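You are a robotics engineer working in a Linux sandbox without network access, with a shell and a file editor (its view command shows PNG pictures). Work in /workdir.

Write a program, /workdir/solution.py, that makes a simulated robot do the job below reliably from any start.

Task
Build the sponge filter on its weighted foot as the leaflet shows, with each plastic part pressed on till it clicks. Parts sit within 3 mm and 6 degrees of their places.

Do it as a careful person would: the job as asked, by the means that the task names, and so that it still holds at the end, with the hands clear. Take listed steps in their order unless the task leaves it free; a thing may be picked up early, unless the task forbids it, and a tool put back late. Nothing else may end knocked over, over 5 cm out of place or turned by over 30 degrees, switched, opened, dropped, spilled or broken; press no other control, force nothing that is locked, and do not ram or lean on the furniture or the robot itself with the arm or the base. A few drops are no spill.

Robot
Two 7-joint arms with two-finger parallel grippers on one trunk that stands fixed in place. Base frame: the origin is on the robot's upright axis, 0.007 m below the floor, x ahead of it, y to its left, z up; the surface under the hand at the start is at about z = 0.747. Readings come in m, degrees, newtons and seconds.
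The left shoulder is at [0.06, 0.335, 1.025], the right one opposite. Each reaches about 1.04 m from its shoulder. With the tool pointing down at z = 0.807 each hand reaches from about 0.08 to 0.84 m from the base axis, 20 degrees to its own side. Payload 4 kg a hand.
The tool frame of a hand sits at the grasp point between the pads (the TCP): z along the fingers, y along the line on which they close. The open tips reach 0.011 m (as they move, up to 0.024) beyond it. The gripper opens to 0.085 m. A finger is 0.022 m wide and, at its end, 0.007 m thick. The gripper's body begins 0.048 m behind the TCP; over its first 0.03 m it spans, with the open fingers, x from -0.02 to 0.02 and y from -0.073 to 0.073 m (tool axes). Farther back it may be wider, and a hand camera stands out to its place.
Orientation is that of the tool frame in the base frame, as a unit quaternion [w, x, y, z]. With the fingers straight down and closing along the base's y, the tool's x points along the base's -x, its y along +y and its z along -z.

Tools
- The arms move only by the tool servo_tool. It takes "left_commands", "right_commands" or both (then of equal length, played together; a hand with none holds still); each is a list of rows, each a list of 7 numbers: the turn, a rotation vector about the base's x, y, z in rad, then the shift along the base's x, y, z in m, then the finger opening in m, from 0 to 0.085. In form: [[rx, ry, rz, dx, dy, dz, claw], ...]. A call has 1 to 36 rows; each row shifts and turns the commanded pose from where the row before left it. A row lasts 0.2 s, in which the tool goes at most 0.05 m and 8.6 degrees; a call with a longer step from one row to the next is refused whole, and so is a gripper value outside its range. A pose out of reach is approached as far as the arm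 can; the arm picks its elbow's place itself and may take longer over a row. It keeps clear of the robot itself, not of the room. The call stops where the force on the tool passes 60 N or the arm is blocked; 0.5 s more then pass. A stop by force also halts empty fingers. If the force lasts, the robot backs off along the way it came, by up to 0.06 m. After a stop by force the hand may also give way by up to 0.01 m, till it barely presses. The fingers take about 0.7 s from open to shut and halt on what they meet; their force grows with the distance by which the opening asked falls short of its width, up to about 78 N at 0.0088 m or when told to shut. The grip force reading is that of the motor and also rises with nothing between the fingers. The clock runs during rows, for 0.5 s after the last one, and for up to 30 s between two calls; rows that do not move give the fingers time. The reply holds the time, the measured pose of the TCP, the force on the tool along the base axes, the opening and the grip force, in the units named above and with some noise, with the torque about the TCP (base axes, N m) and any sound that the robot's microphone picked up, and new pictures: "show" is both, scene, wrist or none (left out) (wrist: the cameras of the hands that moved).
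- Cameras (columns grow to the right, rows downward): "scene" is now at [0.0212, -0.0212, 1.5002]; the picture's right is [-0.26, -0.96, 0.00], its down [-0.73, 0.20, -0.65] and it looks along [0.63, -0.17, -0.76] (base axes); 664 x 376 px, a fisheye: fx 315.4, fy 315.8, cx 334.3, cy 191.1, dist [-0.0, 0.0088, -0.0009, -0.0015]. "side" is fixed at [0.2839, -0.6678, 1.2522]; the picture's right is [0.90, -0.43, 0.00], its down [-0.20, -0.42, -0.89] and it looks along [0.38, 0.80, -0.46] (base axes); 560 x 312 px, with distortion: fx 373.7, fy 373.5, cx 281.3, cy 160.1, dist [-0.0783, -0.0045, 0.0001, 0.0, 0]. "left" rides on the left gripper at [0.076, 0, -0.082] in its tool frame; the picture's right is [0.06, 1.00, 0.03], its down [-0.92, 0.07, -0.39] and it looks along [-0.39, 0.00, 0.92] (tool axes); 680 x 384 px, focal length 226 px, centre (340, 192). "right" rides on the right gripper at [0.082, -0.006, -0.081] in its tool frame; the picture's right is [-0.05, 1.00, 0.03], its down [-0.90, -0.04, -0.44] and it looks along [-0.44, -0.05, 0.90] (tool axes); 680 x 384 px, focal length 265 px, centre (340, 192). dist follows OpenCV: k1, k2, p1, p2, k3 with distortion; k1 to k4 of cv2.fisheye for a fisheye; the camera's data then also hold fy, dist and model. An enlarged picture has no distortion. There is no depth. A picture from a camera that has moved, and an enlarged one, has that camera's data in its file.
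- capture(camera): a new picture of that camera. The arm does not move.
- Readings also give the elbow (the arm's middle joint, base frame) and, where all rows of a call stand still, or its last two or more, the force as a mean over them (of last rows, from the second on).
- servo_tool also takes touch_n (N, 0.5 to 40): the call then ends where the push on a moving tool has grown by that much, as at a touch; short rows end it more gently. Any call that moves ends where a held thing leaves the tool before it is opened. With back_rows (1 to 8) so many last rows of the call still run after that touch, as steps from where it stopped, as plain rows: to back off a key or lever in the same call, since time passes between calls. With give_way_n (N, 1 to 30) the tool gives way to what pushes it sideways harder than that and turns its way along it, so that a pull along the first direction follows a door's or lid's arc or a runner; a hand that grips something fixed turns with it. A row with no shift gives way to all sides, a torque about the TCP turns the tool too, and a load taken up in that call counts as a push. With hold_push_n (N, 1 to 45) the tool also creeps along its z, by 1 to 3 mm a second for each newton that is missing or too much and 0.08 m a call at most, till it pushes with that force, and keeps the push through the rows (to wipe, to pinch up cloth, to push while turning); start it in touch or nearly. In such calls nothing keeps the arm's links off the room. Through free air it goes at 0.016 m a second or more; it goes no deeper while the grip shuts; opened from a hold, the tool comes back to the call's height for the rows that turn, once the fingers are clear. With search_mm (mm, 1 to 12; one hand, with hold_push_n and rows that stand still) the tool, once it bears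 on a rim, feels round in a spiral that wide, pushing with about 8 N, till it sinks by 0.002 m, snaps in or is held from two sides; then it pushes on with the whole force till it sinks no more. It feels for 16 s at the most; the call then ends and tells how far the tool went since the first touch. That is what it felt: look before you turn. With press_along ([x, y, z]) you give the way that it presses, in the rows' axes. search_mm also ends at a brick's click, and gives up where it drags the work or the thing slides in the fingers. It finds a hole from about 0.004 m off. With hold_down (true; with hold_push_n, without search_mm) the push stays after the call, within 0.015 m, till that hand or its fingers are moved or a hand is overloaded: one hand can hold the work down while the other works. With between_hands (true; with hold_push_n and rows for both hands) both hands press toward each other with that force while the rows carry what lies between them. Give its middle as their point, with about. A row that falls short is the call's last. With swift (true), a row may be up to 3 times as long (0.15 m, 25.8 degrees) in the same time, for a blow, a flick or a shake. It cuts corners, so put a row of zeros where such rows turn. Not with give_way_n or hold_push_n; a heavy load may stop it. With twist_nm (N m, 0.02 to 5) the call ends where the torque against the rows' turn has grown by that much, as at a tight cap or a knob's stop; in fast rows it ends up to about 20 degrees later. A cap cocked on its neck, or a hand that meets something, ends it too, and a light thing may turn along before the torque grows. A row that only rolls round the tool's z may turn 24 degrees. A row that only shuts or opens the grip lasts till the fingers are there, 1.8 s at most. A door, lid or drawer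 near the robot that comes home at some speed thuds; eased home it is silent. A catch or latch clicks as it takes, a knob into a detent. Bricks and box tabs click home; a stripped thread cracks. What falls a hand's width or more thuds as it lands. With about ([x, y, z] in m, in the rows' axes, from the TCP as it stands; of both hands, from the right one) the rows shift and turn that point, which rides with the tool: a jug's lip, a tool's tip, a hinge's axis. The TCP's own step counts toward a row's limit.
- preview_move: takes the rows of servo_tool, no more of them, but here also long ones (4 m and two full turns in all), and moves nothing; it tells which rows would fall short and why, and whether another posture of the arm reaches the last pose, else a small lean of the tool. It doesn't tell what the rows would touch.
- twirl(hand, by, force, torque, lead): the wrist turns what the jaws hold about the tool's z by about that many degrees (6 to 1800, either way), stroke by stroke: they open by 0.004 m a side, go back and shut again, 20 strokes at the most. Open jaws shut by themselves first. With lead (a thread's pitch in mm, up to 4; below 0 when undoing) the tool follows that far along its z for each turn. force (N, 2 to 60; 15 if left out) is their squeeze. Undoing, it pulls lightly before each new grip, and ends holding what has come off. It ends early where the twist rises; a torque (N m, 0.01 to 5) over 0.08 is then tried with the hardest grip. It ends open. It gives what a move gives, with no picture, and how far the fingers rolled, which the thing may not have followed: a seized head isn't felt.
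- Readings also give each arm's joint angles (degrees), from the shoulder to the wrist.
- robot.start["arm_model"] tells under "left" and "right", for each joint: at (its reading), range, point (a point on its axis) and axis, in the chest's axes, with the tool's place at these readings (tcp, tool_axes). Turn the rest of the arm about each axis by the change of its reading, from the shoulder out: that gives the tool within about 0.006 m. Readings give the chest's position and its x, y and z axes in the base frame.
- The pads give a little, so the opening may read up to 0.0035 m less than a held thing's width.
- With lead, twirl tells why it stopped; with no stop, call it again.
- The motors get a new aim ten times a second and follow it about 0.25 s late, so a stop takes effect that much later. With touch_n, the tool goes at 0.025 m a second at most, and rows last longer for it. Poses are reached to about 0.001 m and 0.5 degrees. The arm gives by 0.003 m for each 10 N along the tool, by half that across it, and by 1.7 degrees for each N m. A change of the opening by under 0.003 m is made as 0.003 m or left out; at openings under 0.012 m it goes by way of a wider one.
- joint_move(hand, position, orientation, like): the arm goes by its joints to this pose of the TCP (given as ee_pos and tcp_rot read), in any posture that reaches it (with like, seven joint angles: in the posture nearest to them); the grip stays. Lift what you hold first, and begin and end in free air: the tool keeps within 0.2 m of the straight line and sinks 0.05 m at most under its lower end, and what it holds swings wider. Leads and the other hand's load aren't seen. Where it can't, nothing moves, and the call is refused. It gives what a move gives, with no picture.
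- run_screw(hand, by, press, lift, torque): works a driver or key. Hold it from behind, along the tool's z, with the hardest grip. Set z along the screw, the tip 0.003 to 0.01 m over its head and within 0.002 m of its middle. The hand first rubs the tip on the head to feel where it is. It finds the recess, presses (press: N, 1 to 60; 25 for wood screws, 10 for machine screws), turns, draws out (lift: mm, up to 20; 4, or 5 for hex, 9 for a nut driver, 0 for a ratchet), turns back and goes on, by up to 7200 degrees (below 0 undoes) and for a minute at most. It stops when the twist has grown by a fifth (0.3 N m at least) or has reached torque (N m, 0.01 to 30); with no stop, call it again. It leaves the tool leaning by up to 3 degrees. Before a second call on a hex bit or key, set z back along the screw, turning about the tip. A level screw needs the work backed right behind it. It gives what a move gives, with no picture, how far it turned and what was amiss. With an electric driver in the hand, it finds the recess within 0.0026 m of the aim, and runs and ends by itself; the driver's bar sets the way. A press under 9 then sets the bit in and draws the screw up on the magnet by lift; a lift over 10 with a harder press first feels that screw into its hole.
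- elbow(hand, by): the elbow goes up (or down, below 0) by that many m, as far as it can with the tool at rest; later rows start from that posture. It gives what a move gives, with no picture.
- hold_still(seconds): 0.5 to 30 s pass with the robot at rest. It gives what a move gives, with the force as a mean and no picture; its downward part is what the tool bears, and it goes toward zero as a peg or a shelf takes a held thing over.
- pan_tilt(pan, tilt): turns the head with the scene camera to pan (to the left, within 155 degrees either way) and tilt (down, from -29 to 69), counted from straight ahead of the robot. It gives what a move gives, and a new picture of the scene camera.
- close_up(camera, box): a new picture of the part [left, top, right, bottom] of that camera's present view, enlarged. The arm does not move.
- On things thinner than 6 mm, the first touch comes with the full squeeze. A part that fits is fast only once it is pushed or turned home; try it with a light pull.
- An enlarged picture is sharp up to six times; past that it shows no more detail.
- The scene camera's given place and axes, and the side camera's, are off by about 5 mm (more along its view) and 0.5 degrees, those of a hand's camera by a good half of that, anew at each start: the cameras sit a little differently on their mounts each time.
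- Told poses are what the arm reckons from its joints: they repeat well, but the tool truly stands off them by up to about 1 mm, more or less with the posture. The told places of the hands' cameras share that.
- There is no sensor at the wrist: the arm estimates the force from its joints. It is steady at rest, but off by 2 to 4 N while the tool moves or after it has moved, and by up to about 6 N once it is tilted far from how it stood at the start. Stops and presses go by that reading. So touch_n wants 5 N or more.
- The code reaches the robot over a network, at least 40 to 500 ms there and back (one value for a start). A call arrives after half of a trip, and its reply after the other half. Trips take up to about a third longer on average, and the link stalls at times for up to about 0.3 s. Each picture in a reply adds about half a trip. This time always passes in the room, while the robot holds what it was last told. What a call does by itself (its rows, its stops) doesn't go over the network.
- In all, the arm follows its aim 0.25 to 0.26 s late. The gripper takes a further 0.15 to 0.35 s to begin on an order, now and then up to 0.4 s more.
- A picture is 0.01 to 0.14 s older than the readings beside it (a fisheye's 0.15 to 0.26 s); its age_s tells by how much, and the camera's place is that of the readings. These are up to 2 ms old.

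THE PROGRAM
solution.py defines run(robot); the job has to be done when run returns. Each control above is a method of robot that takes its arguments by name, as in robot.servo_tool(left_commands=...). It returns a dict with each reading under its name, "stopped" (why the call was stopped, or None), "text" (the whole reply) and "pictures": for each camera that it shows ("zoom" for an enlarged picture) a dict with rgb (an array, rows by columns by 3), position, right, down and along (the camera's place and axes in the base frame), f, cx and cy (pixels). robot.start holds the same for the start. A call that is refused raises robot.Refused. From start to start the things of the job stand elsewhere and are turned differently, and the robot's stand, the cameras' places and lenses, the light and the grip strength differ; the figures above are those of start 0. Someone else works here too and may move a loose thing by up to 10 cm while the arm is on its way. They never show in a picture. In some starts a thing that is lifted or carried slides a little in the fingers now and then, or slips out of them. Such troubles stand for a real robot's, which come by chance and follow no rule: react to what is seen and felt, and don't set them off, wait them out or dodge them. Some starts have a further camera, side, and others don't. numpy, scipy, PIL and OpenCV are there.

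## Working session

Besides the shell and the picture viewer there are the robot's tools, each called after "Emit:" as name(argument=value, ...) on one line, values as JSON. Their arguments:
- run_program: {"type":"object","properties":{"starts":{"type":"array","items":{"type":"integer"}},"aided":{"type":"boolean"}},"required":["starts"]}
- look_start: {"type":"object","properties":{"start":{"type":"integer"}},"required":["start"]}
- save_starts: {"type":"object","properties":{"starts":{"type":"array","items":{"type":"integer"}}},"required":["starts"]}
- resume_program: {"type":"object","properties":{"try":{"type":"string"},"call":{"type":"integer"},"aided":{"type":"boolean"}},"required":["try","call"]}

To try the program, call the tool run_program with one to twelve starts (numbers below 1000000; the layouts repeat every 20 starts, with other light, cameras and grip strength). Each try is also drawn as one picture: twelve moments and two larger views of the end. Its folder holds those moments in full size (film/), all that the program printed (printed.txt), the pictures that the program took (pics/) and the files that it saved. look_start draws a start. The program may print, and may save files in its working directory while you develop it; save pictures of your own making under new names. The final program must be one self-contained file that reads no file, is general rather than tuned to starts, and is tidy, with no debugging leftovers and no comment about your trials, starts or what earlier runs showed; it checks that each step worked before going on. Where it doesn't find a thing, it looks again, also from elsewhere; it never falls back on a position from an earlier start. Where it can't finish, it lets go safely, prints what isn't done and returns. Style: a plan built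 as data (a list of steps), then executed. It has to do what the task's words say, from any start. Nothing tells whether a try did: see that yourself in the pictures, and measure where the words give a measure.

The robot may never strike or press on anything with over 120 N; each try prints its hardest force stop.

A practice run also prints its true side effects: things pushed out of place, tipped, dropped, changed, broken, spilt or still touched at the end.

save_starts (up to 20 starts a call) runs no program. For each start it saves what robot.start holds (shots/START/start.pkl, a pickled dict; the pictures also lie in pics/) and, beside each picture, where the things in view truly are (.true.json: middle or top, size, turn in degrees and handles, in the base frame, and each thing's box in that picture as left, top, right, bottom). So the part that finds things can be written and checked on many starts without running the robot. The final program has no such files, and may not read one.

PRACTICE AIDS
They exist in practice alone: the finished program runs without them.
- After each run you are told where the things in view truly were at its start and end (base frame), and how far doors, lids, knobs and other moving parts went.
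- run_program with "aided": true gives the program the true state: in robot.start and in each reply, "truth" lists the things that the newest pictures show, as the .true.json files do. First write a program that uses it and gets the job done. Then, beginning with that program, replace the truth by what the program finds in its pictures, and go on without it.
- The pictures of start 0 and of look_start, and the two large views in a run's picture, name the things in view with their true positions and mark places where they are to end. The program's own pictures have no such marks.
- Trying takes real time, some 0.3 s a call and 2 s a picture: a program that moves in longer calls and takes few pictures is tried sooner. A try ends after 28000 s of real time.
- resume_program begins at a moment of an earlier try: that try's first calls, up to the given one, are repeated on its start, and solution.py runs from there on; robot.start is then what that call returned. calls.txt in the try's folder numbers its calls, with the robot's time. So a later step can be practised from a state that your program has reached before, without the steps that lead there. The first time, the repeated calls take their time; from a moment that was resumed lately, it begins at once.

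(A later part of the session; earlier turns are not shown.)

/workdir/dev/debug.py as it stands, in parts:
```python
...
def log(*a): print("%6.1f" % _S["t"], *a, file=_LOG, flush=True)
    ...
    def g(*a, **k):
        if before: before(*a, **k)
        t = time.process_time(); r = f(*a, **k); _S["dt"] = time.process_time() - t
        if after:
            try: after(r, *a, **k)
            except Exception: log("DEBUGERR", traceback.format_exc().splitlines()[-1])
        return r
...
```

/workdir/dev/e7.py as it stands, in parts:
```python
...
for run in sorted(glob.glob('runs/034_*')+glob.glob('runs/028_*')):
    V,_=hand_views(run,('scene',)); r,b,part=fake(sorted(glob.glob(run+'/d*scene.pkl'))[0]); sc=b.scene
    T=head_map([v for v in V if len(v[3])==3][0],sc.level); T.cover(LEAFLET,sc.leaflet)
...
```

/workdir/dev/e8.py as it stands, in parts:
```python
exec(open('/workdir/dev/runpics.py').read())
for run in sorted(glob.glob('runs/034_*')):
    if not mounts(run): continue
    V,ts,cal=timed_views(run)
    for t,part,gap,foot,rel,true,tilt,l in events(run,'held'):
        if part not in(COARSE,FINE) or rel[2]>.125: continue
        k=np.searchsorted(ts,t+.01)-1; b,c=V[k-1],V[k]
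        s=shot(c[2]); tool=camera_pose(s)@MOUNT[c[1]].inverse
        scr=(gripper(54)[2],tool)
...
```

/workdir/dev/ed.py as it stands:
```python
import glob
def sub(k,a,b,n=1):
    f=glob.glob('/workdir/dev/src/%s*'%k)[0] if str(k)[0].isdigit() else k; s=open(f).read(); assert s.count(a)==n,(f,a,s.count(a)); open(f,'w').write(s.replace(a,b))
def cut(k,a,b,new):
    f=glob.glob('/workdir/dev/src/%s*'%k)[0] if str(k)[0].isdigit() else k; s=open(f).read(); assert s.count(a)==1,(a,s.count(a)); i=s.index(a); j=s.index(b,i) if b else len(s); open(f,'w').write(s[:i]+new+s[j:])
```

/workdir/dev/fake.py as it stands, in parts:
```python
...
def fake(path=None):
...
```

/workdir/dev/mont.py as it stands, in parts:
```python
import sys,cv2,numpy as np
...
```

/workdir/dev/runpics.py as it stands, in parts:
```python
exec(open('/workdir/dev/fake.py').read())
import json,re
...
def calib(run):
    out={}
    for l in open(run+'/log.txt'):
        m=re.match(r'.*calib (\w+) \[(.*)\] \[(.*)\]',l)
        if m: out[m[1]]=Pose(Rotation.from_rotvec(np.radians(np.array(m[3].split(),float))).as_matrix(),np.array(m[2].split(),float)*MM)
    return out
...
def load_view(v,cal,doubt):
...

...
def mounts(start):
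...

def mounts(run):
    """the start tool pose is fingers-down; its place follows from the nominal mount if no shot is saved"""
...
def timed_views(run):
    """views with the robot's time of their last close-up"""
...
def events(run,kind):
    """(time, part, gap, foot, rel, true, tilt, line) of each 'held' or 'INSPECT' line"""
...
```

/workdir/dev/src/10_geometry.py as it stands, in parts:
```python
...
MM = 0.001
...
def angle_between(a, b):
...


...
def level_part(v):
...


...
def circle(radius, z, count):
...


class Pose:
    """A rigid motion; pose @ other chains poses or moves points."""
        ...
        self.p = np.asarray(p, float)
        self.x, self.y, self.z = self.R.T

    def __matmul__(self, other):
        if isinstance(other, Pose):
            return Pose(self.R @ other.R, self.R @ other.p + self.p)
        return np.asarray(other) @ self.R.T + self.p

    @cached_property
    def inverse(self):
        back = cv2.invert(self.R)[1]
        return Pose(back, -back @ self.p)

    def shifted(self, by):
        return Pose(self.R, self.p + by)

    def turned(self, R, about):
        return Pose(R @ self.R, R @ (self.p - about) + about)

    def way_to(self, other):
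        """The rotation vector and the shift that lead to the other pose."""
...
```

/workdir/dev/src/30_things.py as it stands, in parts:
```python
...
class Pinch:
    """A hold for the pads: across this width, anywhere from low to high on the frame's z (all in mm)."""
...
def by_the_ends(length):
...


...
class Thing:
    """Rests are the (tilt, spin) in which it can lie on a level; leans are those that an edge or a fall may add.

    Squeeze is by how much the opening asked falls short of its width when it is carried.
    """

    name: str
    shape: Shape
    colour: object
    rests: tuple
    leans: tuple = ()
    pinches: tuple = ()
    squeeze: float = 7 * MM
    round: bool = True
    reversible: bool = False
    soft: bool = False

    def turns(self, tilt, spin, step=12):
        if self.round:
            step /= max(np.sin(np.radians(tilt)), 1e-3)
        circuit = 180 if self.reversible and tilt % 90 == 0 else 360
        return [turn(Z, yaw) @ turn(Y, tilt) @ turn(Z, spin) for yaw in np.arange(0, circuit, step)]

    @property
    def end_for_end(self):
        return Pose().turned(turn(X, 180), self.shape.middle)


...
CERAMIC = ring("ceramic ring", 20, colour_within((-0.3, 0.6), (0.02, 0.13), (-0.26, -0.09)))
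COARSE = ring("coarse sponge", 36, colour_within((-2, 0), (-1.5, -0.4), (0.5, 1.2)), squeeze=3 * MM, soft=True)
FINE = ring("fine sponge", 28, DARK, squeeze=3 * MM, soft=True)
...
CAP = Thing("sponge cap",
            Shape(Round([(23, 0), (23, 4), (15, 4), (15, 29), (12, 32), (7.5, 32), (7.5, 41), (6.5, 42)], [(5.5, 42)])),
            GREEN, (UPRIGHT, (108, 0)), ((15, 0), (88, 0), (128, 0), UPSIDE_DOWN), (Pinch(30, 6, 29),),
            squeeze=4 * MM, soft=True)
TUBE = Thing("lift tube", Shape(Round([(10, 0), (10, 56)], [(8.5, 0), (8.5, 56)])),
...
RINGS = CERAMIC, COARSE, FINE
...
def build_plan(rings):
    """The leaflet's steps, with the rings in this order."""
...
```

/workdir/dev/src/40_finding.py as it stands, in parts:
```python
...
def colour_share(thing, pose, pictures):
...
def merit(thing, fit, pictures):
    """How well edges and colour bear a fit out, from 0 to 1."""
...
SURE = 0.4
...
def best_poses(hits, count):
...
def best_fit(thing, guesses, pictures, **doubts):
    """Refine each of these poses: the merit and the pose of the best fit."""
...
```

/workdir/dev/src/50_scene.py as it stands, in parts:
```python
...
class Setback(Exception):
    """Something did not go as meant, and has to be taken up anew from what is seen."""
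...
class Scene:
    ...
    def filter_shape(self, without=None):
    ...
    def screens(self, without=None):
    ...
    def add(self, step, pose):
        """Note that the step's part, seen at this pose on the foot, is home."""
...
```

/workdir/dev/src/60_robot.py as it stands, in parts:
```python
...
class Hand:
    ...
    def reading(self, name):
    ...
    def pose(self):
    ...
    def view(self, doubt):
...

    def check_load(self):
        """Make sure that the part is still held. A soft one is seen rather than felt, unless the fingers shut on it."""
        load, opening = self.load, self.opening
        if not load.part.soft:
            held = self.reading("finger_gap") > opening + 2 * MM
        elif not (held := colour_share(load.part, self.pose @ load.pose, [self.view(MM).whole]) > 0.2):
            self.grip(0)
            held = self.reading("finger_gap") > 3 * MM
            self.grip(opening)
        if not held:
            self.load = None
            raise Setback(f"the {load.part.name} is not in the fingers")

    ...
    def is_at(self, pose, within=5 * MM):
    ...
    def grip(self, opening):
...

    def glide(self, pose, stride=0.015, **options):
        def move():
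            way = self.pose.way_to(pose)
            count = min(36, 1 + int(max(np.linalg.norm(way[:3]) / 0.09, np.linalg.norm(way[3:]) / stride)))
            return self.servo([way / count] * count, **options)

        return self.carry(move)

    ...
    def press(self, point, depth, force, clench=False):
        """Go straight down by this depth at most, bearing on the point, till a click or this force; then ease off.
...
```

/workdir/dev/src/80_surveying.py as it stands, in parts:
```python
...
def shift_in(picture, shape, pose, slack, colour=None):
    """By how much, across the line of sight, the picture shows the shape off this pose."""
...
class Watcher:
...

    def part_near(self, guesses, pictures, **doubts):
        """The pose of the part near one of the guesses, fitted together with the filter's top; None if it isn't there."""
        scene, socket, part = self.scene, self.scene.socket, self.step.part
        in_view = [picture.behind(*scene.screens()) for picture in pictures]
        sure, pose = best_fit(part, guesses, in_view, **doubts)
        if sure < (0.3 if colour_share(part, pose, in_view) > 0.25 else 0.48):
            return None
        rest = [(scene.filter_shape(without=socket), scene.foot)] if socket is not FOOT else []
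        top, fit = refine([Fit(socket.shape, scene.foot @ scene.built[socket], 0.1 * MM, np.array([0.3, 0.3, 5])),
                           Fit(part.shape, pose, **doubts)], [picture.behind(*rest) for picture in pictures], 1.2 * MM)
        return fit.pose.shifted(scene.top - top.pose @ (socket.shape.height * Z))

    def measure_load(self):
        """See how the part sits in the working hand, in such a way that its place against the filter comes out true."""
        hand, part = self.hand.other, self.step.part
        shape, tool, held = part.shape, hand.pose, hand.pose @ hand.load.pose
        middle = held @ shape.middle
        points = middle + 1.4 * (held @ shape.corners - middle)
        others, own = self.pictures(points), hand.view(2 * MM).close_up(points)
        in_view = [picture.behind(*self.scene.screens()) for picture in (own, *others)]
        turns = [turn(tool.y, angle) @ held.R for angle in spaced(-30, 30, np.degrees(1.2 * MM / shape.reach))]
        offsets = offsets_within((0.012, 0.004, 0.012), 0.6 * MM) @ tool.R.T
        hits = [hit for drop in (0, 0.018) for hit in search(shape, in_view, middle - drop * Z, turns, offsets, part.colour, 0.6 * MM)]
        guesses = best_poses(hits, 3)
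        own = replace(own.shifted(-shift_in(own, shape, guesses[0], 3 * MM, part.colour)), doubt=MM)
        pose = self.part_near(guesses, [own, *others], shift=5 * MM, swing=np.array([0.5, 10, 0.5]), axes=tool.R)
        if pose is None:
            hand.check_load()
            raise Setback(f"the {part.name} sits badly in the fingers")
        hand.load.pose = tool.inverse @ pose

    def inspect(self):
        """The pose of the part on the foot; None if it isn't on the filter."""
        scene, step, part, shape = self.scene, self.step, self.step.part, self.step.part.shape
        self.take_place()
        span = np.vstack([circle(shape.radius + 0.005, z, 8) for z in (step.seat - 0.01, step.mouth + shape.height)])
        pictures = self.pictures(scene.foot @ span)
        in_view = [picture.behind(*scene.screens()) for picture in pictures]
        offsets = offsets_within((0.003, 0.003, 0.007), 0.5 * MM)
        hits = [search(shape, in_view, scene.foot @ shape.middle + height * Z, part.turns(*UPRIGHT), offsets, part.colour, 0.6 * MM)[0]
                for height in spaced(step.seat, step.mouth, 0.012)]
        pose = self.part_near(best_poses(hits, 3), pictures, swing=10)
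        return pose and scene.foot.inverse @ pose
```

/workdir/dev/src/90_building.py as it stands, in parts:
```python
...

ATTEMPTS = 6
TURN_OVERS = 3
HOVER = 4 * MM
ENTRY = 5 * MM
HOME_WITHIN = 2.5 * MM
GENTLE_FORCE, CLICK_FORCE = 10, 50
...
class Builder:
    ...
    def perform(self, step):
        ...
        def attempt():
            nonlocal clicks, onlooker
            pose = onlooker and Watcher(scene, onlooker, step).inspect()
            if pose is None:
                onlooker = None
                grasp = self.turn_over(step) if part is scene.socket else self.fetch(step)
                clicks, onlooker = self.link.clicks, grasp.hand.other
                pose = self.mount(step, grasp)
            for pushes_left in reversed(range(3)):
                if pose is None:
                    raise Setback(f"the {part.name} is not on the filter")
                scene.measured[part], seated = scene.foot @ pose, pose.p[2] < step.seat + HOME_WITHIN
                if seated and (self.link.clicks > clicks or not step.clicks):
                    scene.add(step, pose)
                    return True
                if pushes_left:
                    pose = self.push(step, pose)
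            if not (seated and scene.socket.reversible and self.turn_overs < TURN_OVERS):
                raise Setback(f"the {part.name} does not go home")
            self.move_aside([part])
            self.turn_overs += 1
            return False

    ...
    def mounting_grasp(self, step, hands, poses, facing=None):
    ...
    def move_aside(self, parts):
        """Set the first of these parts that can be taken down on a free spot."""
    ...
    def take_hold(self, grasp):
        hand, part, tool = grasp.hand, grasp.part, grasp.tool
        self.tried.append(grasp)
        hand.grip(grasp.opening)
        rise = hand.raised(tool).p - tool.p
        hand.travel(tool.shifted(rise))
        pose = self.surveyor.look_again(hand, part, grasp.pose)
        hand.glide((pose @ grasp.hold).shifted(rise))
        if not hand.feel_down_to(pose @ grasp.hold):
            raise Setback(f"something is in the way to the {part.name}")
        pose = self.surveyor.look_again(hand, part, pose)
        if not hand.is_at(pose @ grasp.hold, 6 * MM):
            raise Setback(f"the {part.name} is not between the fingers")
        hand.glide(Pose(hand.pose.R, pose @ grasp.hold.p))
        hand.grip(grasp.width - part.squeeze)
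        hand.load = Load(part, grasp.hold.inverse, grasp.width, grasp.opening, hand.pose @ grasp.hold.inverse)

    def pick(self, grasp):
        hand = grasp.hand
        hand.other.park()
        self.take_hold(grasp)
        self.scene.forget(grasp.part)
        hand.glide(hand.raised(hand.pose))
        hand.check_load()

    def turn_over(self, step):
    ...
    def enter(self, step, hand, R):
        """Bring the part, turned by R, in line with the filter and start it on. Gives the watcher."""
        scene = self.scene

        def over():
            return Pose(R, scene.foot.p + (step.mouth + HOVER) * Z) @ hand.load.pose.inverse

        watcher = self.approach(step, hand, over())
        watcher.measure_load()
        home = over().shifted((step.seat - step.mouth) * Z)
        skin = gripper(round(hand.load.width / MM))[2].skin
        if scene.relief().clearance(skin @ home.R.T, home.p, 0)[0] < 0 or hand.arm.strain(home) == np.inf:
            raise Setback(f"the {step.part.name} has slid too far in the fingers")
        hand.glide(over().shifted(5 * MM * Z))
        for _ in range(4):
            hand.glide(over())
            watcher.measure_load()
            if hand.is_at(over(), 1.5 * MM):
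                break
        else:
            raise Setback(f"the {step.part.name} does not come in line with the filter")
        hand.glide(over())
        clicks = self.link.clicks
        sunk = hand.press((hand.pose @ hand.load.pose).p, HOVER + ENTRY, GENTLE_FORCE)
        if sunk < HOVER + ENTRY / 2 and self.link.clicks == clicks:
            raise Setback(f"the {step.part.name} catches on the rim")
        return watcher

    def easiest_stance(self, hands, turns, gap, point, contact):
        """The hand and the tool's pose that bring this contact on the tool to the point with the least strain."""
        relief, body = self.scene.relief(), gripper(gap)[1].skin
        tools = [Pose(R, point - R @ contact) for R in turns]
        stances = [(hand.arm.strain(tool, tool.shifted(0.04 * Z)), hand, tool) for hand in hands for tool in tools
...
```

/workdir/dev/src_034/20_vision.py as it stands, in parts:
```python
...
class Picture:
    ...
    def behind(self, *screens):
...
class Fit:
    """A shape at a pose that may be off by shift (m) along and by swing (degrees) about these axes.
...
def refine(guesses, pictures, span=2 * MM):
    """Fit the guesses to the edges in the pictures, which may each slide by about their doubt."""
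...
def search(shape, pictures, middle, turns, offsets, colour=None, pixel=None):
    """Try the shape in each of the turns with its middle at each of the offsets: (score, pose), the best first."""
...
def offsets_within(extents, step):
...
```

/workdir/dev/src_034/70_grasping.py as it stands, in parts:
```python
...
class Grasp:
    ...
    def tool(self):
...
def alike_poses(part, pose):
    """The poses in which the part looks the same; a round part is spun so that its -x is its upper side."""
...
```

View /workdir/v/a.png

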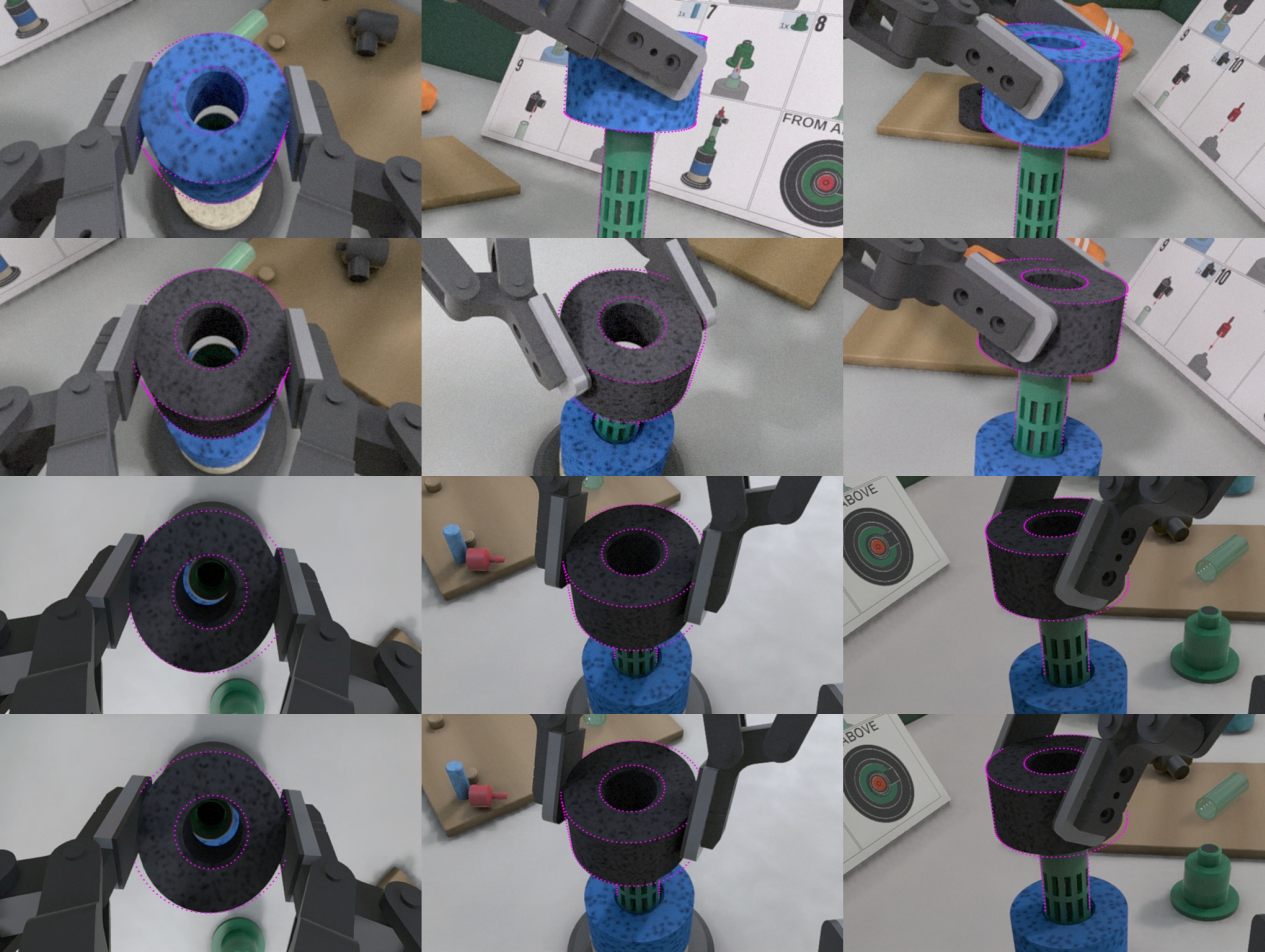

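```bash
cd /workdir; python3 - <<'E'
import sys; sys.path.insert(0,'/workdir/dev')
from ed import *
sub(10,'''    @cached_property
    def inverse(self):
        back = cv2.invert(self.R)[1]
        return Pose(back, -back @ self.p)
''','''    @property
    def inverse(self):
        return Pose(self.R.T, -self.R.T @ self.p)
''')
sub(30,'squeeze=3 * MM','squeeze=2.9 * MM',2)
sub(30,'squeeze=4 * MM','squeeze=3.6 * MM')
sub(60,'''    def check_load(self):
        """Make sure that the part is still held. A soft one is seen rather than felt, unless the fingers shut on it."""
        load, opening = self.load, self.opening
        if not load.part.soft:
            held = self.reading("finger_gap") > opening + 2 * MM
        elif not (held := colour_share(load.part, self.pose @ load.pose, [self.view(MM).whole]) > 0.2):
            self.grip(0)
            held = self.reading("finger_gap") > 3 * MM
            self.grip(opening)
        if not held:
            self.load = None
''','''    def check_load(self, by_feel=False):
        """Make sure that the part is still held. A soft one has to be squashed to be felt, so it is first looked for."""
        load = self.load
        if load.part.soft:
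            if not by_feel and colour_share(load.part, self.pose @ load.pose, [self.view(MM).whole]) > 0.2:
                return
            self.grip(0)
        if self.reading("finger_gap") < self.opening + 2 * MM:
            self.load = None
''')
sub(60,'''    def glide(self, pose''','''    def close_on(self, part, width):
        """Shut the fingers on the part. They don't stop exactly, so on a soft one they try anew till its squeeze is right."""
        opening, asked = self.opening, width - part.squeeze
        self.grip(asked)
        for _ in range(6 * part.soft):
            miss = self.reading("finger_gap") - (width - part.squeeze)
            if abs(miss) < 0.5 * MM:
                break
            asked -= 0.6 * miss
            self.grip(opening)
            self.grip(asked)

    def glide(self, pose''')
sub(90,'hand.grip(grasp.width - part.squeeze)','hand.close_on(part, grasp.width)')
sub(80,'''            hand.check_load()
            raise Setback(f"the {part.name} sits badly''','''            hand.check_load(by_feel=True)
            raise Setback(f"the {part.name} sits badly''')
sub(90,'''        hand.glide(over().shifted(5 * MM * Z))
        for _ in range(4):
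            hand.glide(over())
            watcher.measure_load()
            if hand.is_at(over(), 1.5 * MM):
                break
        else:
            raise Setback(f"the {step.part.name} does not come in line with the filter")
        hand.glide(over())
        clicks = self.link.clicks
        sunk = hand.press((hand.pose @ hand.load.pose).p, HOVER + ENTRY, GENTLE_FORCE)
        if sunk < HOVER + ENTRY / 2 and self.link.clicks == clicks:
            raise Setback(f"the {step.part.name} catches on the rim")
        return watcher
''','''        hand.glide(over().shifted(5 * MM * Z))
        for rounds_left in reversed(range(4)):
            hand.glide(over())
            watcher.measure_load()
            if hand.is_at(over(), 1.5 * MM):
                break
            if not (rounds_left and hand.is_at(over(), 6 * MM)):
                raise Setback(f"the {step.part.name} does not come in line with the filter")
        hand.glide(over())
        clicks = self.link.clicks
        sunk = hand.press((hand.pose @ hand.load.pose).p, HOVER + ENTRY, GENTLE_FORCE)
        entered = sunk > HOVER + ENTRY / 2 or self.link.clicks > clicks
        if entered and step.part.soft:
            watcher.measure_load()
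            entered = hand.is_at(over().shifted(-sunk * Z), 3.5 * MM)
        if not entered:
            raise Setback(f"the {step.part.name} catches on the rim")
        return watcher
''')
E
cat > dev/e9.py <<'E'
exec(open('/workdir/dev/runpics.py').read())
plan=build_plan(RINGS)
for run in sorted(glob.glob('runs/039_*')+glob.glob('runs/034_*')):
    if not mounts(run): mounts(0)
    if os.path.getsize(run+'/log.txt')<3000: continue
    V,ts,cal=timed_views(run)
    for t,part,gap,foot,rel,true,tilt,l in events(run,'INSPECT'):
        if min(tilt,180-tilt)<4 and np.hypot(*true[:2])<.004: continue
        k=np.searchsorted(ts,t+.01)-1
        r,b,_=fake(sorted(glob.glob(run+'/d*scene.pkl'))[0]); sc=b.scene; sc.foot=Pose(p=foot)
        for step in plan:
            if step.part is part: break
            sc.add(step,Pose())
        Ps=[]
        for v in V[k-1:k+1]:
            W,Zs=load_view(v,cal,.0007); sh=sc.filter_shape(); P=replace(Zs[0],doubt=1e-5)
            rough=sc.foot.shifted(shift_in(P,sh,sc.foot,.01)); Ps.append(Zs[1].shifted(sc.foot.p-refine([Fit(sh,rough,MM,.01)],[P])[0].pose.p).behind(*sc.screens()))
        shape=part.shape; t0=time.time()
        turns=[R for tilt in range(12,91,13) for R in part.turns(tilt,0)]
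        hits=search(shape,Ps,sc.foot@(step.mouth*Z)+shape.middle/2,turns,offsets_within((.018,.018,.025),MM),part.colour,MM)
        m,p=best_fit(part,best_poses(hits,3),Ps,swing=10)
        print(run[-2:],part.name[:10],'%.2f'%m,(p@shape.middle-shape.middle-foot)/MM,'%.0f'%angle_between(Z,p.z),'TRUE',true/MM,tilt,'%.1fs'%(time.time()-t0))
E
OMP_NUM_THREADS=1 python3 dev/e9.py; for r in 028 034 039; do cat runs/${r}_*/log.txt | awk '/=====/{p=$NF; if(p=="sponge")p=$(NF-1)} /INSPECT  0/{print p,$3}' ; done | sort | awk '{a[$1]=a[$1]" "$2} END{for(k in a) print k":"substr(a[k],1,50)}'
```

```text
core: 0.61 0.63 0.64 0.66 0.67 0.67 0.68 0.69 0.69 0.70
cap: 0.58 0.64 0.65 0.65 0.67 0.67 0.69 0.69 0.69 0.70
coarse: 0.30 0.31 0.32 0.42 0.71 0.77 0.78 0.78 0.79 0.80
inlet: 0.59 0.65 0.66 0.68 0.70 0.71 0.72 0.73 0.73 0.73
ring: 0.55 0.61 0.62 0.62 0.63 0.65 0.67 0.69 0.70 0.71
stone: 0.69 0.71 0.73 0.73 0.74 0.74 0.77 0.77 0.78 0.78
tube: 0.62 0.62 0.63 0.65 0.66 0.67 0.67 0.68 0.69 0.71
spout: 0.62 0.62 0.63 0.63 0.63 0.63 0.63 0.64 0.64 0.64
fine: 0.31 0.31 0.31 0.35 0.35 0.35 0.36 0.41 0.80 0.83Traceback (most recent call last):
  File "/workdir/dev/e9.py", line 17, in <module>
    rough=sc.foot.shifted(shift_in(P,sh,sc.foot,.01)); Ps.append(Zs[1].shifted(sc.foot.p-refine([Fit(sh,rough,MM,.01)],[P])[0].pose.p).behind(*sc.screens()))
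                                                                 ~~^^^
IndexError: list index out of range
```

```bash
cd /workdir; grep -c close_on dev/src/60_robot.py dev/src/90_building.py; sed -i 's/k=np.searchsorted(ts,t+.01)-1$/k=np.searchsorted(ts,t+.01)/' dev/e9.py; sed -i 's/k=np.searchsorted(ts,t+.01)-1;/k=np.searchsorted(ts,t+.01)+1;/' dev/e8.py; (OMP_NUM_THREADS=1 python3 dev/e8.py > v/e8.txt 2>&1 &) ; OMP_NUM_THREADS=1 timeout 500 python3 dev/e9.py; cat v/e8.txt
```

```text
dev/src/60_robot.py:1
dev/src/90_building.py:1
22 slotted co 0.25 [ 17.1 -19.6  22.5] 65 TRUE [  29. -164.    9.] 0 1.7s
22 ceramic ri 0.26 [-9.3 19.4 95.1] 13 TRUE [-19. 233.   9.] 180 1.5s
22 ceramic ri 0.34 [-10.9  18.2 103.7] 39 TRUE [ 73. 177.   5.] 169 1.5s
22 fine spong 0.20 [-13.6  18.5 123.9] 12 TRUE [114.  26.   0.] 0 1.8s
22 fine spong 0.21 [-13.9 -18.8 128.7] 38 TRUE [114.  26.   0.] 0 1.8s
22 outlet spo 0.42 [ -0.1  -0.4 180. ] 8 TRUE [ -5.   5. 180.] 0 3.5s
22 outlet spo 0.36 [ -0.3   0.1 179.1] 11 TRUE [ -5.   5. 179.] 0 3.5s
25 outlet spo 0.40 [  0.8  -0.1 179.6] 66 TRUE [ -4.   6. 179.] 0 3.4s
25 outlet spo 0.37 [ -0.1  -0.3 179.3] 8 TRUE [ -3.   6. 179.] 0 3.3s
25 outlet spo 0.36 [ -0.7  -0.8 179.1] 10 TRUE [ -3.   6. 179.] 0 3.4s
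25 outlet spo 0.34 [  0.3  -0.  179.5] 12 TRUE [  2.   6. 179.] 0 3.4s
29 outlet spo 0.36 [ -0.4   1.2 179.7] 11 TRUE [  7.   3. 179.] 0 3.5s
29 outlet spo 0.37 [ -0.3   2.5 180.1] 8 TRUE [  7.   3. 179.] 0 3.5s
29 outlet spo 0.35 [  0.5   0.9 179.9] 11 TRUE [  7.   3. 179.] 0 3.6s
29 outlet spo 0.37 [  0.3  -0.1 179.3] 11 TRUE [  6.   4. 179.] 0 3.5s
32 coarse spo 0.23 [-18.   14.9  82.7] 27 TRUE [ 47. -57.   7.] 166 1.6s
32 coarse spo 0.22 [-17.6 -13.1  84.5] 90 TRUE [ 47. -57.   7.] 166 1.7s
32 outlet spo 0.42 [  0.1  -0.  179.7] 12 TRUE [  6.  -3. 180.] 0 3.5s
34 fine spong 0.24 [-18.2   6.1 108.1] 26 TRUE [ 36. -64.   6.] 167 1.7s
34 fine spong 0.24 [-17.4   9.4 108.1] 26 TRUE [ 36. -64.   6.] 167 1.7s
34 fine spong 0.83 [  1.    4.6 107.8] 21 TRUE [  0.   4. 108.] 159 1.7s
34 fine spong 0.82 [  1.    4.6 107.9] 21 TRUE [  0.   4. 108.] 159 1.8s
34 fine spong 0.82 [  1.1   4.6 107.9] 21 TRUE [  0.   4. 108.] 159 1.7s
34 fine spong 0.83 [  1.    4.6 107.8] 21 TRUE [  0.   4. 108.] 159 1.7s
34 outlet spo 0.33 [ -0.1   0.1 179.7] 9 TRUE [ -5.   6. 179.] 0 3.5s
34 outlet spo 0.24 [ -0.1   1.9 179.2] 11 TRUE [ -4.   6. 179.] 0 3.5s
34 outlet spo 0.25 [ -1.5  -1.1 181.7] 10 TRUE [ -4.   6. 179.] 0 3.5s
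34 outlet spo 0.35 [  0.3   1.1 180. ] 11 TRUE [  3.   6. 179.] 0 3.5s
35 outlet spo 0.35 [ -0.2   0.3 179.8] 9 TRUE [ -3.   6. 179.] 0 3.4s
35 outlet spo 0.37 [  0.1  -0.3 179.1] 9 TRUE [ -3.   7. 179.] 0 3.3s
35 outlet spo 0.38 [ -0.2   0.1 179.4] 9 TRUE [ -4.   7. 179.] 0 3.4s
35 outlet spo 0.34 [ -0.3  -0.2 179.5] 8 TRUE [  3.   7. 180.] 0 3.6s
36 slotted co 0.31 [-18.4 -15.5 -23.1] 63 TRUE [-61. -47. -30.] 101 1.8s
36 slotted co 0.37 [-18.9 -12.5 -20.6] 77 TRUE [-61. -47. -30.] 101 1.7s
37 outlet spo 0.36 [  0.5   0.2 179.3] 9 TRUE [ -3.   6. 179.] 0 3.5s
37 outlet spo 0.38 [  0.3   1.1 179.8] 10 TRUE [ -3.   6. 179.] 0 3.3s
37 outlet spo 0.42 [  0.3   0.9 179.5] 6 TRUE [ -3.   7. 179.] 0 3.4s
37 outlet spo 0.35 [ -0.    1.1 179.9] 10 TRUE [  5.   5. 179.] 0 3.3s
38 outlet spo 0.33 [  0.1   1.2 179.9] 13 TRUE [ -5.   5. 180.] 0 3.3s
38 outlet spo 0.33 [  0.5   0.4 179.6] 13 TRUE [ -5.   5. 180.] 0 3.2s
38 outlet spo 0.34 [  0.5   0.5 179.7] 13 TRUE [ -5.   5. 180.] 0 3.3s
38 outlet spo 0.36 [  0.6  -0.6 179.1] 7 TRUE [  3.   7. 180.] 0 3.4s
39 slotted co 0.28 [ -0.3 -17.3  -4.9] 64 TRUE [  68. -173.    9.] 0 1.8s
39 slotted co 0.17 [-5.5 -2.   6. ] 39 TRUE [  68. -173.    9.] 0 1.8s
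40 outlet spo 0.46 [  0.   -0.2 178.9] 11 TRUE [ -3.   6. 180.] 0 3.3s
50 outlet spo 0.32 [ -0.3   1.2 179.9] 9 TRUE [ -4.   7. 179.] 0 3.4s
50 outlet spo 0.30 [  0.    1.2 180. ] 11 TRUE [ -4.   7. 179.] 0 3.3s
50 outlet spo 0.34 [ -0.2   0.7 180. ] 12 TRUE [ -4.   7. 179.] 0 3.4s
50 outlet spo 0.33 [  0.5  -0.3 179.6] 12 TRUE [  3.   6. 179.] 0 3.6s
22 coarse spo 0.23 [ 7.1  9.9 92.9] 89 TRUE [110. 155.  10.] 90 1.8s
22 sponge cap 0.26 [-1.9  3.9 98.2] 26 TRUE [  -1. -251.    5.] 15 2.5s
22 sponge cap 0.74 [ -8.7  11.2 110.3] 38 TRUE [ -9.  11. 111.] 38 2.5s
34 coarse spo 0.22 [ -6.  -17.8  81.7] 90 TRUE [-146.   38.    0.] 0 1.8s
34 coarse spo 0.18 [ -5.2 -17.9  81.5] 91 TRUE [-74.   2.   6.] 165 1.8s
34 coarse spo 0.72 [ -7.3  -0.1 108.6] 25 TRUE [ -8.   0. 108.] 155 1.8s
36 coarse spo 0.44 [ -2.5   8.8 111.2] 25 TRUE [ -1.   8. 108.] 27 1.6s
36 sponge cap 0.25 [ 3.4 -5.  94.9] 26 TRUE [  34. -175.    9.] 0 2.5s
36 sponge cap 0.22 [  8.3 -17.9  91.4] 52 TRUE [  42. -173.    9.] 0 2.3s
36 sponge cap 0.26 [ 7.5 -0.  92.6] 63 TRUE [  43. -160.    9.] 0 2.5s
36 sponge cap 0.27 [ 4.1 -4.  94.4] 26 TRUE [  36. -149.    7.] 18 2.5s
36 sponge cap 0.57 [-11.6  -2.2 109. ] 32 TRUE [-12.  -3. 109.] 31 2.6s
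39 sponge cap 0.26 [ -8.2 -11.9  92.4] 26 TRUE [-77.  62.  -4.] 108 2.5s
39 sponge cap 0.27 [ -9.6 -12.4  93. ] 26 TRUE [-19. -63.  -3.] 122 2.5s
41 outlet spo 0.40 [  0.6   1.  180.5] 10 TRUE [ -3.   7. 180.] 0 3.5s
41 outlet spo 0.34 [  0.2   1.3 179.8] 65 TRUE [ -3.   7. 179.] 0 3.4s
42 sponge cap 0.39 [ -6.5   6.5 108.3] 27 TRUE [ -6.   9. 109.] 31 2.3s
43 fine spong 0.88 [ -2.4  -2.5 106.9] 17 TRUE [ -2.  -2. 107.] 17 1.7s
44 coarse spo 0.31 [  2.5 -18.2  81.7] 90 TRUE [110.   8.  10.] 90 1.8s
44 coarse spo 0.25 [-14.3 -19.2 113. ] 24 TRUE [136.  21.  10.] 90 1.6s
44 coarse spo 0.27 [-14.1 -18.6 113.3] 23 TRUE [61. 49.  0.] 180 1.7s
44 coarse spo 0.24 [-14.4 -17.2  81.5] 90 TRUE [82. 23.  0.] 0 1.7s
44 coarse spo 0.23 [-14.7 -17.4  81.7] 90 TRUE [67. 29.  6.] 165 1.7s
45 coarse spo 0.88 [  0.8  -3.3 105.4] 14 TRUE [  1.  -3. 105.] 14 1.7s
45 fine spong 0.67 [ -1.3  -6.9 108.1] 30 TRUE [ -1.  -7. 108.] 31 1.8s
45 fine spong 0.70 [ -0.2  -9.7 107.1] 41 TRUE [  0. -10. 107.] 41 1.8s
45 fine spong 0.41 [  0.2 -16.6 102.1] 64 TRUE [  1. -21.  98.] 71 1.7s
45 fine spong 0.25 [ 11.5  -5.7 123.1] 37 TRUE [  7. -67.  12.] 172 1.7s
45 fine spong 0.91 [ -0.2 -10.4 107.3] 40 TRUE [  0. -10. 107.] 140 1.7s
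45 fine spong 0.29 [  1.8 -17.2 133.8] 25 TRUE [  2. -16. 146.] 128 1.7s
45 fine spong 0.26 [-17.  -13.4  90.2] 25 TRUE [  2. -16. 177.] 128 1.7s
46 ceramic ri 0.21 [-18.5  -7.4  87.1] 90 TRUE [  5. 113.   9.] 0 1.5s
46 coarse spo 0.69 [  1.4   2.8 106.1] 12 TRUE [  1.   2. 107.] 12 1.7s
46 fine spong 0.21 [-18.6  13.9 101.1] 25 TRUE [56. 30.  9.] 161 1.6s
47 coarse spo 0.24 [-10.7  18.3  81.9] 89 TRUE [-145.   76.    0.] 0 1.7s
47 coarse spo 0.23 [-10.6  18.3  81.6] 89 TRUE [90. 75. 11.] 90 1.7s
47 coarse spo 0.23 [  7.  -14.1  83. ] 90 TRUE [79. 46. 10.] 90 1.7s
47 coarse spo 0.50 [  0.4   4.2 103.3] 14 TRUE [ -1.   4. 106.] 15 1.6s
47 sponge cap 0.67 [-10.2   4.6 106.4] 33 TRUE [-12.   4. 109.] 33 2.4s
50 coarse spo 0.43 [  2.7  -4.9 107. ] 25 TRUE [  2.  -5. 107.] 21 1.6s
50 fine spong 0.82 [ 12.3  -5.2 104.9] 51 TRUE [ 13.  -5. 105.] 51 1.7s
22 coar 53.3 [58 71 77 86 73 84 66 66 52 53 39]
22 fine 53.3 [57 63 63 58 62 59 53 57 49 53 46]
22 fine 53.3 [56 60 55 57 57 56 52 57 51 52 45]
25 coar 52.4 [55 58 62 65 60 65 74 75 51 57 49]
25 fine 52.4 [58 66 71 75 69 77 68 65 52 56 48]
29 coar 54.0 [67 78 88 77 83 78 62 61 47 52 40]
29 fine 54.3 [80 83 71 64 69 63 53 55 45 48 40]
32 coar 52.5 [53 62 65 57 60 67 50 56 46 59 42]
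32 coar 54.2 [83 91 82 69 80 70 57 55 43 50 38]
32 fine 52.8 [55 66 71 76 69 74 71 82 50 58 43]
34 coar 52.8 [59 60 64 62 59 72 50 69 52 53 51]
34 fine 52.5 [49 55 58 60 58 62 48 49 43 46 42]
34 fine 52.8 [50 55 59 67 60 67 71 79 59 60 45]
34 fine 52.8 [43 46 49 61 46 55 44 58 34 49 32]
34 fine 52.8 [52 57 59 67 59 68 70 78 48 56 36]
35 coar 52.8 [57 66 68 59 65 68 56 59 48 57 49]
35 fine 52.5 [47 56 61 65 58 65 70 81 67 68 47]
37 coar 52.0 [56 62 64 69 57 63 51 56 49 54 45]
37 fine 54.0 [63 77 84 82 83 82 66 63 51 53 44]
38 coar 52.4 [53 58 63 75 59 74 55 58 40 49 40]
38 fine 52.8 [58 65 69 76 67 78 78 76 54 56 42]
50 coar 54.5 [83 80 67 59 65 60 49 53 44 48 39]
50 fine 54.5 [84 81 68 57 71 61 58 51 46 48 44]
50 fine 54.5 [82 79 67 55 68 61 52 49 45 46 46]
50 fine 54.5 [82 80 66 56 70 62 59 57 54 54 52]
```

```bash
cd /workdir; python3 - <<'E'
import sys; sys.path.insert(0,'/workdir/dev')
from ed import *
sub(80,'def part_near(self, guesses, pictures, **doubts):','def part_near(self, guesses, pictures, least, **doubts):')
sub(80,'fitted together with the filter\'s top; None if it isn\'t there."""','fitted together with the filter\'s top; None under the least merit."""')
sub(80,'if sure < (0.3 if colour_share','if sure < (least if colour_share')
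sub(80,'self.part_near(guesses, [own, *others], shift','self.part_near(guesses, [own, *others], 0.3, shift')
sub(80,'"""The pose of the part on the foot; None if it isn\'t on the filter."""','"""The pose of the part on the foot, be it in line or perched on top; None if it isn\'t on the filter."""')
sub(80,'circle(shape.radius + 0.005, z, 8)','circle(shape.radius + 0.012, z, 8)')
sub(80,'''        pose = self.part_near(best_poses(hits, 3), pictures, swing=10)
''','''        turns = [R for tilt in range(12, 91, 13) for R in part.turns(tilt, 0)]
        perched = search(shape, in_view, scene.foot @ (step.mouth * Z + shape.middle / 2), turns,
                         offsets_within((0.018, 0.018, 0.025), MM), part.colour, MM)
        pose = self.part_near(best_poses(hits, 3) + best_poses(perched, 4), pictures, SURE, swing=10)
''')
sub(90,'ATTEMPTS = 6','ATTEMPTS = 8')
sub(90,'''            if pose is None:
                onlooker = None
''','''            if pose is None:
''')
sub(90,'''                scene.measured[part], seated = scene.foot @ pose, pose.p[2] < step.seat + HOME_WITHIN
                if seated and (self.link.clicks > clicks or not step.clicks):
''','''                scene.measured[part] = scene.foot @ pose
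                seated, clicked = pose.p[2] < step.seat + HOME_WITHIN, self.link.clicks > clicks
                if not clicked and (angle_between(Z, pose.z) > 7 or np.linalg.norm(level_part(pose.p)) > 4 * MM):
                    self.move_aside([part])
                    raise Setback(f"the {part.name} sat askew on the filter")
                if seated and (clicked or not step.clicks):
''')
E
for r in 028 034 039; do cat runs/${r}_*/log.txt | awk '/=====/{p=$NF} /INSPECT  0.[5-9]/{print p,$0}' ; done | python3 -c "
import sys,re,collections,numpy as np
D=collections.defaultdict(list)
for l in sys.stdin:
    m=re.search(r' d \[.*?\] \[(.*?)\] rel \[(.*?)\]',l)
    if m: D[l.split()[0]].append((np.hypot(*map(float,m[1].split()[:2])),np.hypot(*map(float,m[2].split()[:2]))))
for k,v in D.items(): print(k,len(v),np.round(np.sort(np.array(v),0)[-4:].T,1).tolist())
"; dev/L 039_start39 ' jm | pr | follow True| map | pegs |calib|again 0.[5-9]' | grep -n -B6 -A3 "no room" | cut -c1-190 | head -24
```

```text
core 30 [[0.5, 0.5, 0.6, 0.8], [0.5, 0.5, 0.5, 0.9]]
ring 30 [[0.4, 0.4, 0.4, 0.5], [0.7, 0.7, 0.8, 2.6]]
sponge 52 [[0.4, 0.4, 0.4, 0.6], [0.8, 0.8, 1.0, 1.1]]
stone 24 [[0.5, 0.5, 0.6, 0.8], [1.0, 1.2, 1.4, 1.5]]
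cap 19 [[0.2, 0.2, 0.3, 0.3], [0.6, 0.8, 0.9, 1.0]]
tube 31 [[0.2, 0.2, 0.3, 0.4], [0.2, 0.3, 0.3, 0.4]]
spout 56 [[0.4, 0.4, 0.4, 0.5], [0.8, 0.8, 0.9, 1.0]]
inlet 17 [[0.3, 0.4, 0.4, 0.6], [0.1, 0.1, 0.2, 0.2]]
102-1008.2 measured board 0.79 err[-0.6 -0.7 -4.5] tilt 0.0/0 0.8s d070
103-1008.2 measured lift tube 0.79 err[0.1 -0.7 -0.2] tilt 90.4/90 0.4s 
104-1008.2 measured air inlet 0.79 err[2.9 -3.6 -5.7] tilt 89.4/90 0.7s 
105-1008.2 GRASP none sponge cap 0.1s 71
106-1008.2 GRASP none sponge cap 0.2s 72
107-1008.2 GRASP none board 0.0s 73
108:1008.2 SETBACK there is no room to take the sponge cap
109-1044.1 measured sponge cap 0.57 err[0.1 -0. -0.6] tilt 122.3/122 3.5s d075
110-1044.1 measured board 0.76 err[-1.2 -1.1 -4.5] tilt 0.0/0 0.9s d076
111-1044.1 measured lift tube 0.79 err[0.6 -0.9 -0.6] tilt 90.2/90 0.4s 
112-1044.1 measured air inlet 0.86 err[3.2 -3.7 -5.7] tilt 90.1/90 0.9s 
113-1044.1 GRASP none sponge cap 0.2s 77
114-1044.1 GRASP none sponge cap 0.3s 78
115-1044.1 GRASP none board 0.0s 79
116:1044.1 SETBACK there is no room to take the sponge cap
117-1081.0 measured sponge cap 0.74 err[-0. 0. -0.5] tilt 121.9/122 3.5s d081
118-1081.0 measured board 0.81 err[-0.6 -0.9 -4.5] tilt 0.0/0 1.0s d082
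119-1081.0 measured lift tube 0.78 err[0.2 -0.8 -0.] tilt 90.5/90 0.4s 
120-1081.0 measured air inlet 0.83 err[2.9 -3.7 -5.4] tilt 89.6/90 0.8s 
121-1081.0 GRASP none sponge cap 0.1s 83
122-1081.0 GRASP none sponge cap 0.2s 84
123-1081.0 GRASP none board 0.0s 85
124:1081.0 SETBACK there is no room to take the sponge cap
125-1117.7 measured sponge cap 0.75 err[-0.2 -0.1 -0.5] tilt 122.0/122 3.5s d087
```

```bash
cd /workdir; cat > dev/e10.py <<'E'
exec(open('/workdir/dev/fake.py').read())
r,b,part=fake('runs/039_start39/d083_scene.pkl'); sc=b.scene
p=sc.measured[CAP]; print(p.p/MM,p.z,sc.foot.p/MM,sc.level)
def pick(g): print('  grasp',g.part.name,g.hand.side,'%.1f'%g.cost,g.width,g.opening,g.tool.z,g.tool.y,g.hold.inverse.p/MM); raise Setback('ok')
b.pick=pick
for pin in (Pinch(30,6,29),),(Pinch(46,-1,5),),(by_the_ends(42),),(Pinch(15,32,41),):
    CAP.pinches=pin
    print(pin[0].width, b.mounting_grasp(build_plan(RINGS)[5],b.hands,alike_poses(CAP,p)) is not None)
    with suppress(Setback): b.move_aside([CAP])
E
OMP_NUM_THREADS=1 python3 dev/e10.py; python3 dev/mont.py v/a.png 1 0.6 1 runs/039_start39/d081*.jpg
```

```text
[648.6 -27.3 770. ] [-0.8 -0.1 -0.5] [649.5  32.1 742. ] 0.7419613462353849
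30 False
46 False
42 False
15 False
```

View /workdir/v/a.png

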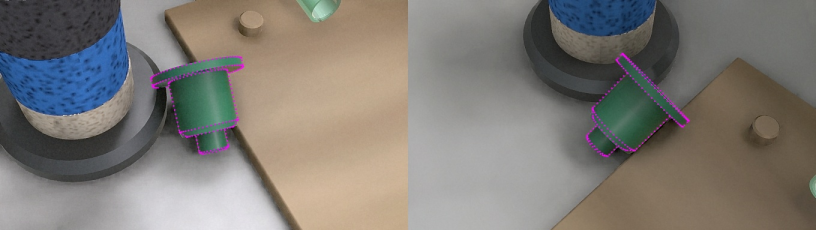

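```bash
cd /workdir; cat dev/build.sh; dev/build.sh; python3 -c "import ast;ast.parse(open('solution.py').read())"; grep -n "EASING" solution.py
```

```text
#!/bin/bash
cd /workdir
python3 - "$1" <<'P'
import glob,sys
s="\n\n\n".join(open(f).read().strip("\n") for f in sorted(glob.glob('dev/src/*.py')))+"\n"
if sys.argv[1]!='final': s+=open('dev/debug.py').read()
compile(s,'solution.py','exec'); open('solution.py','w').write(s); print(s.count("\n"),'lines')
P
2202 lines
```

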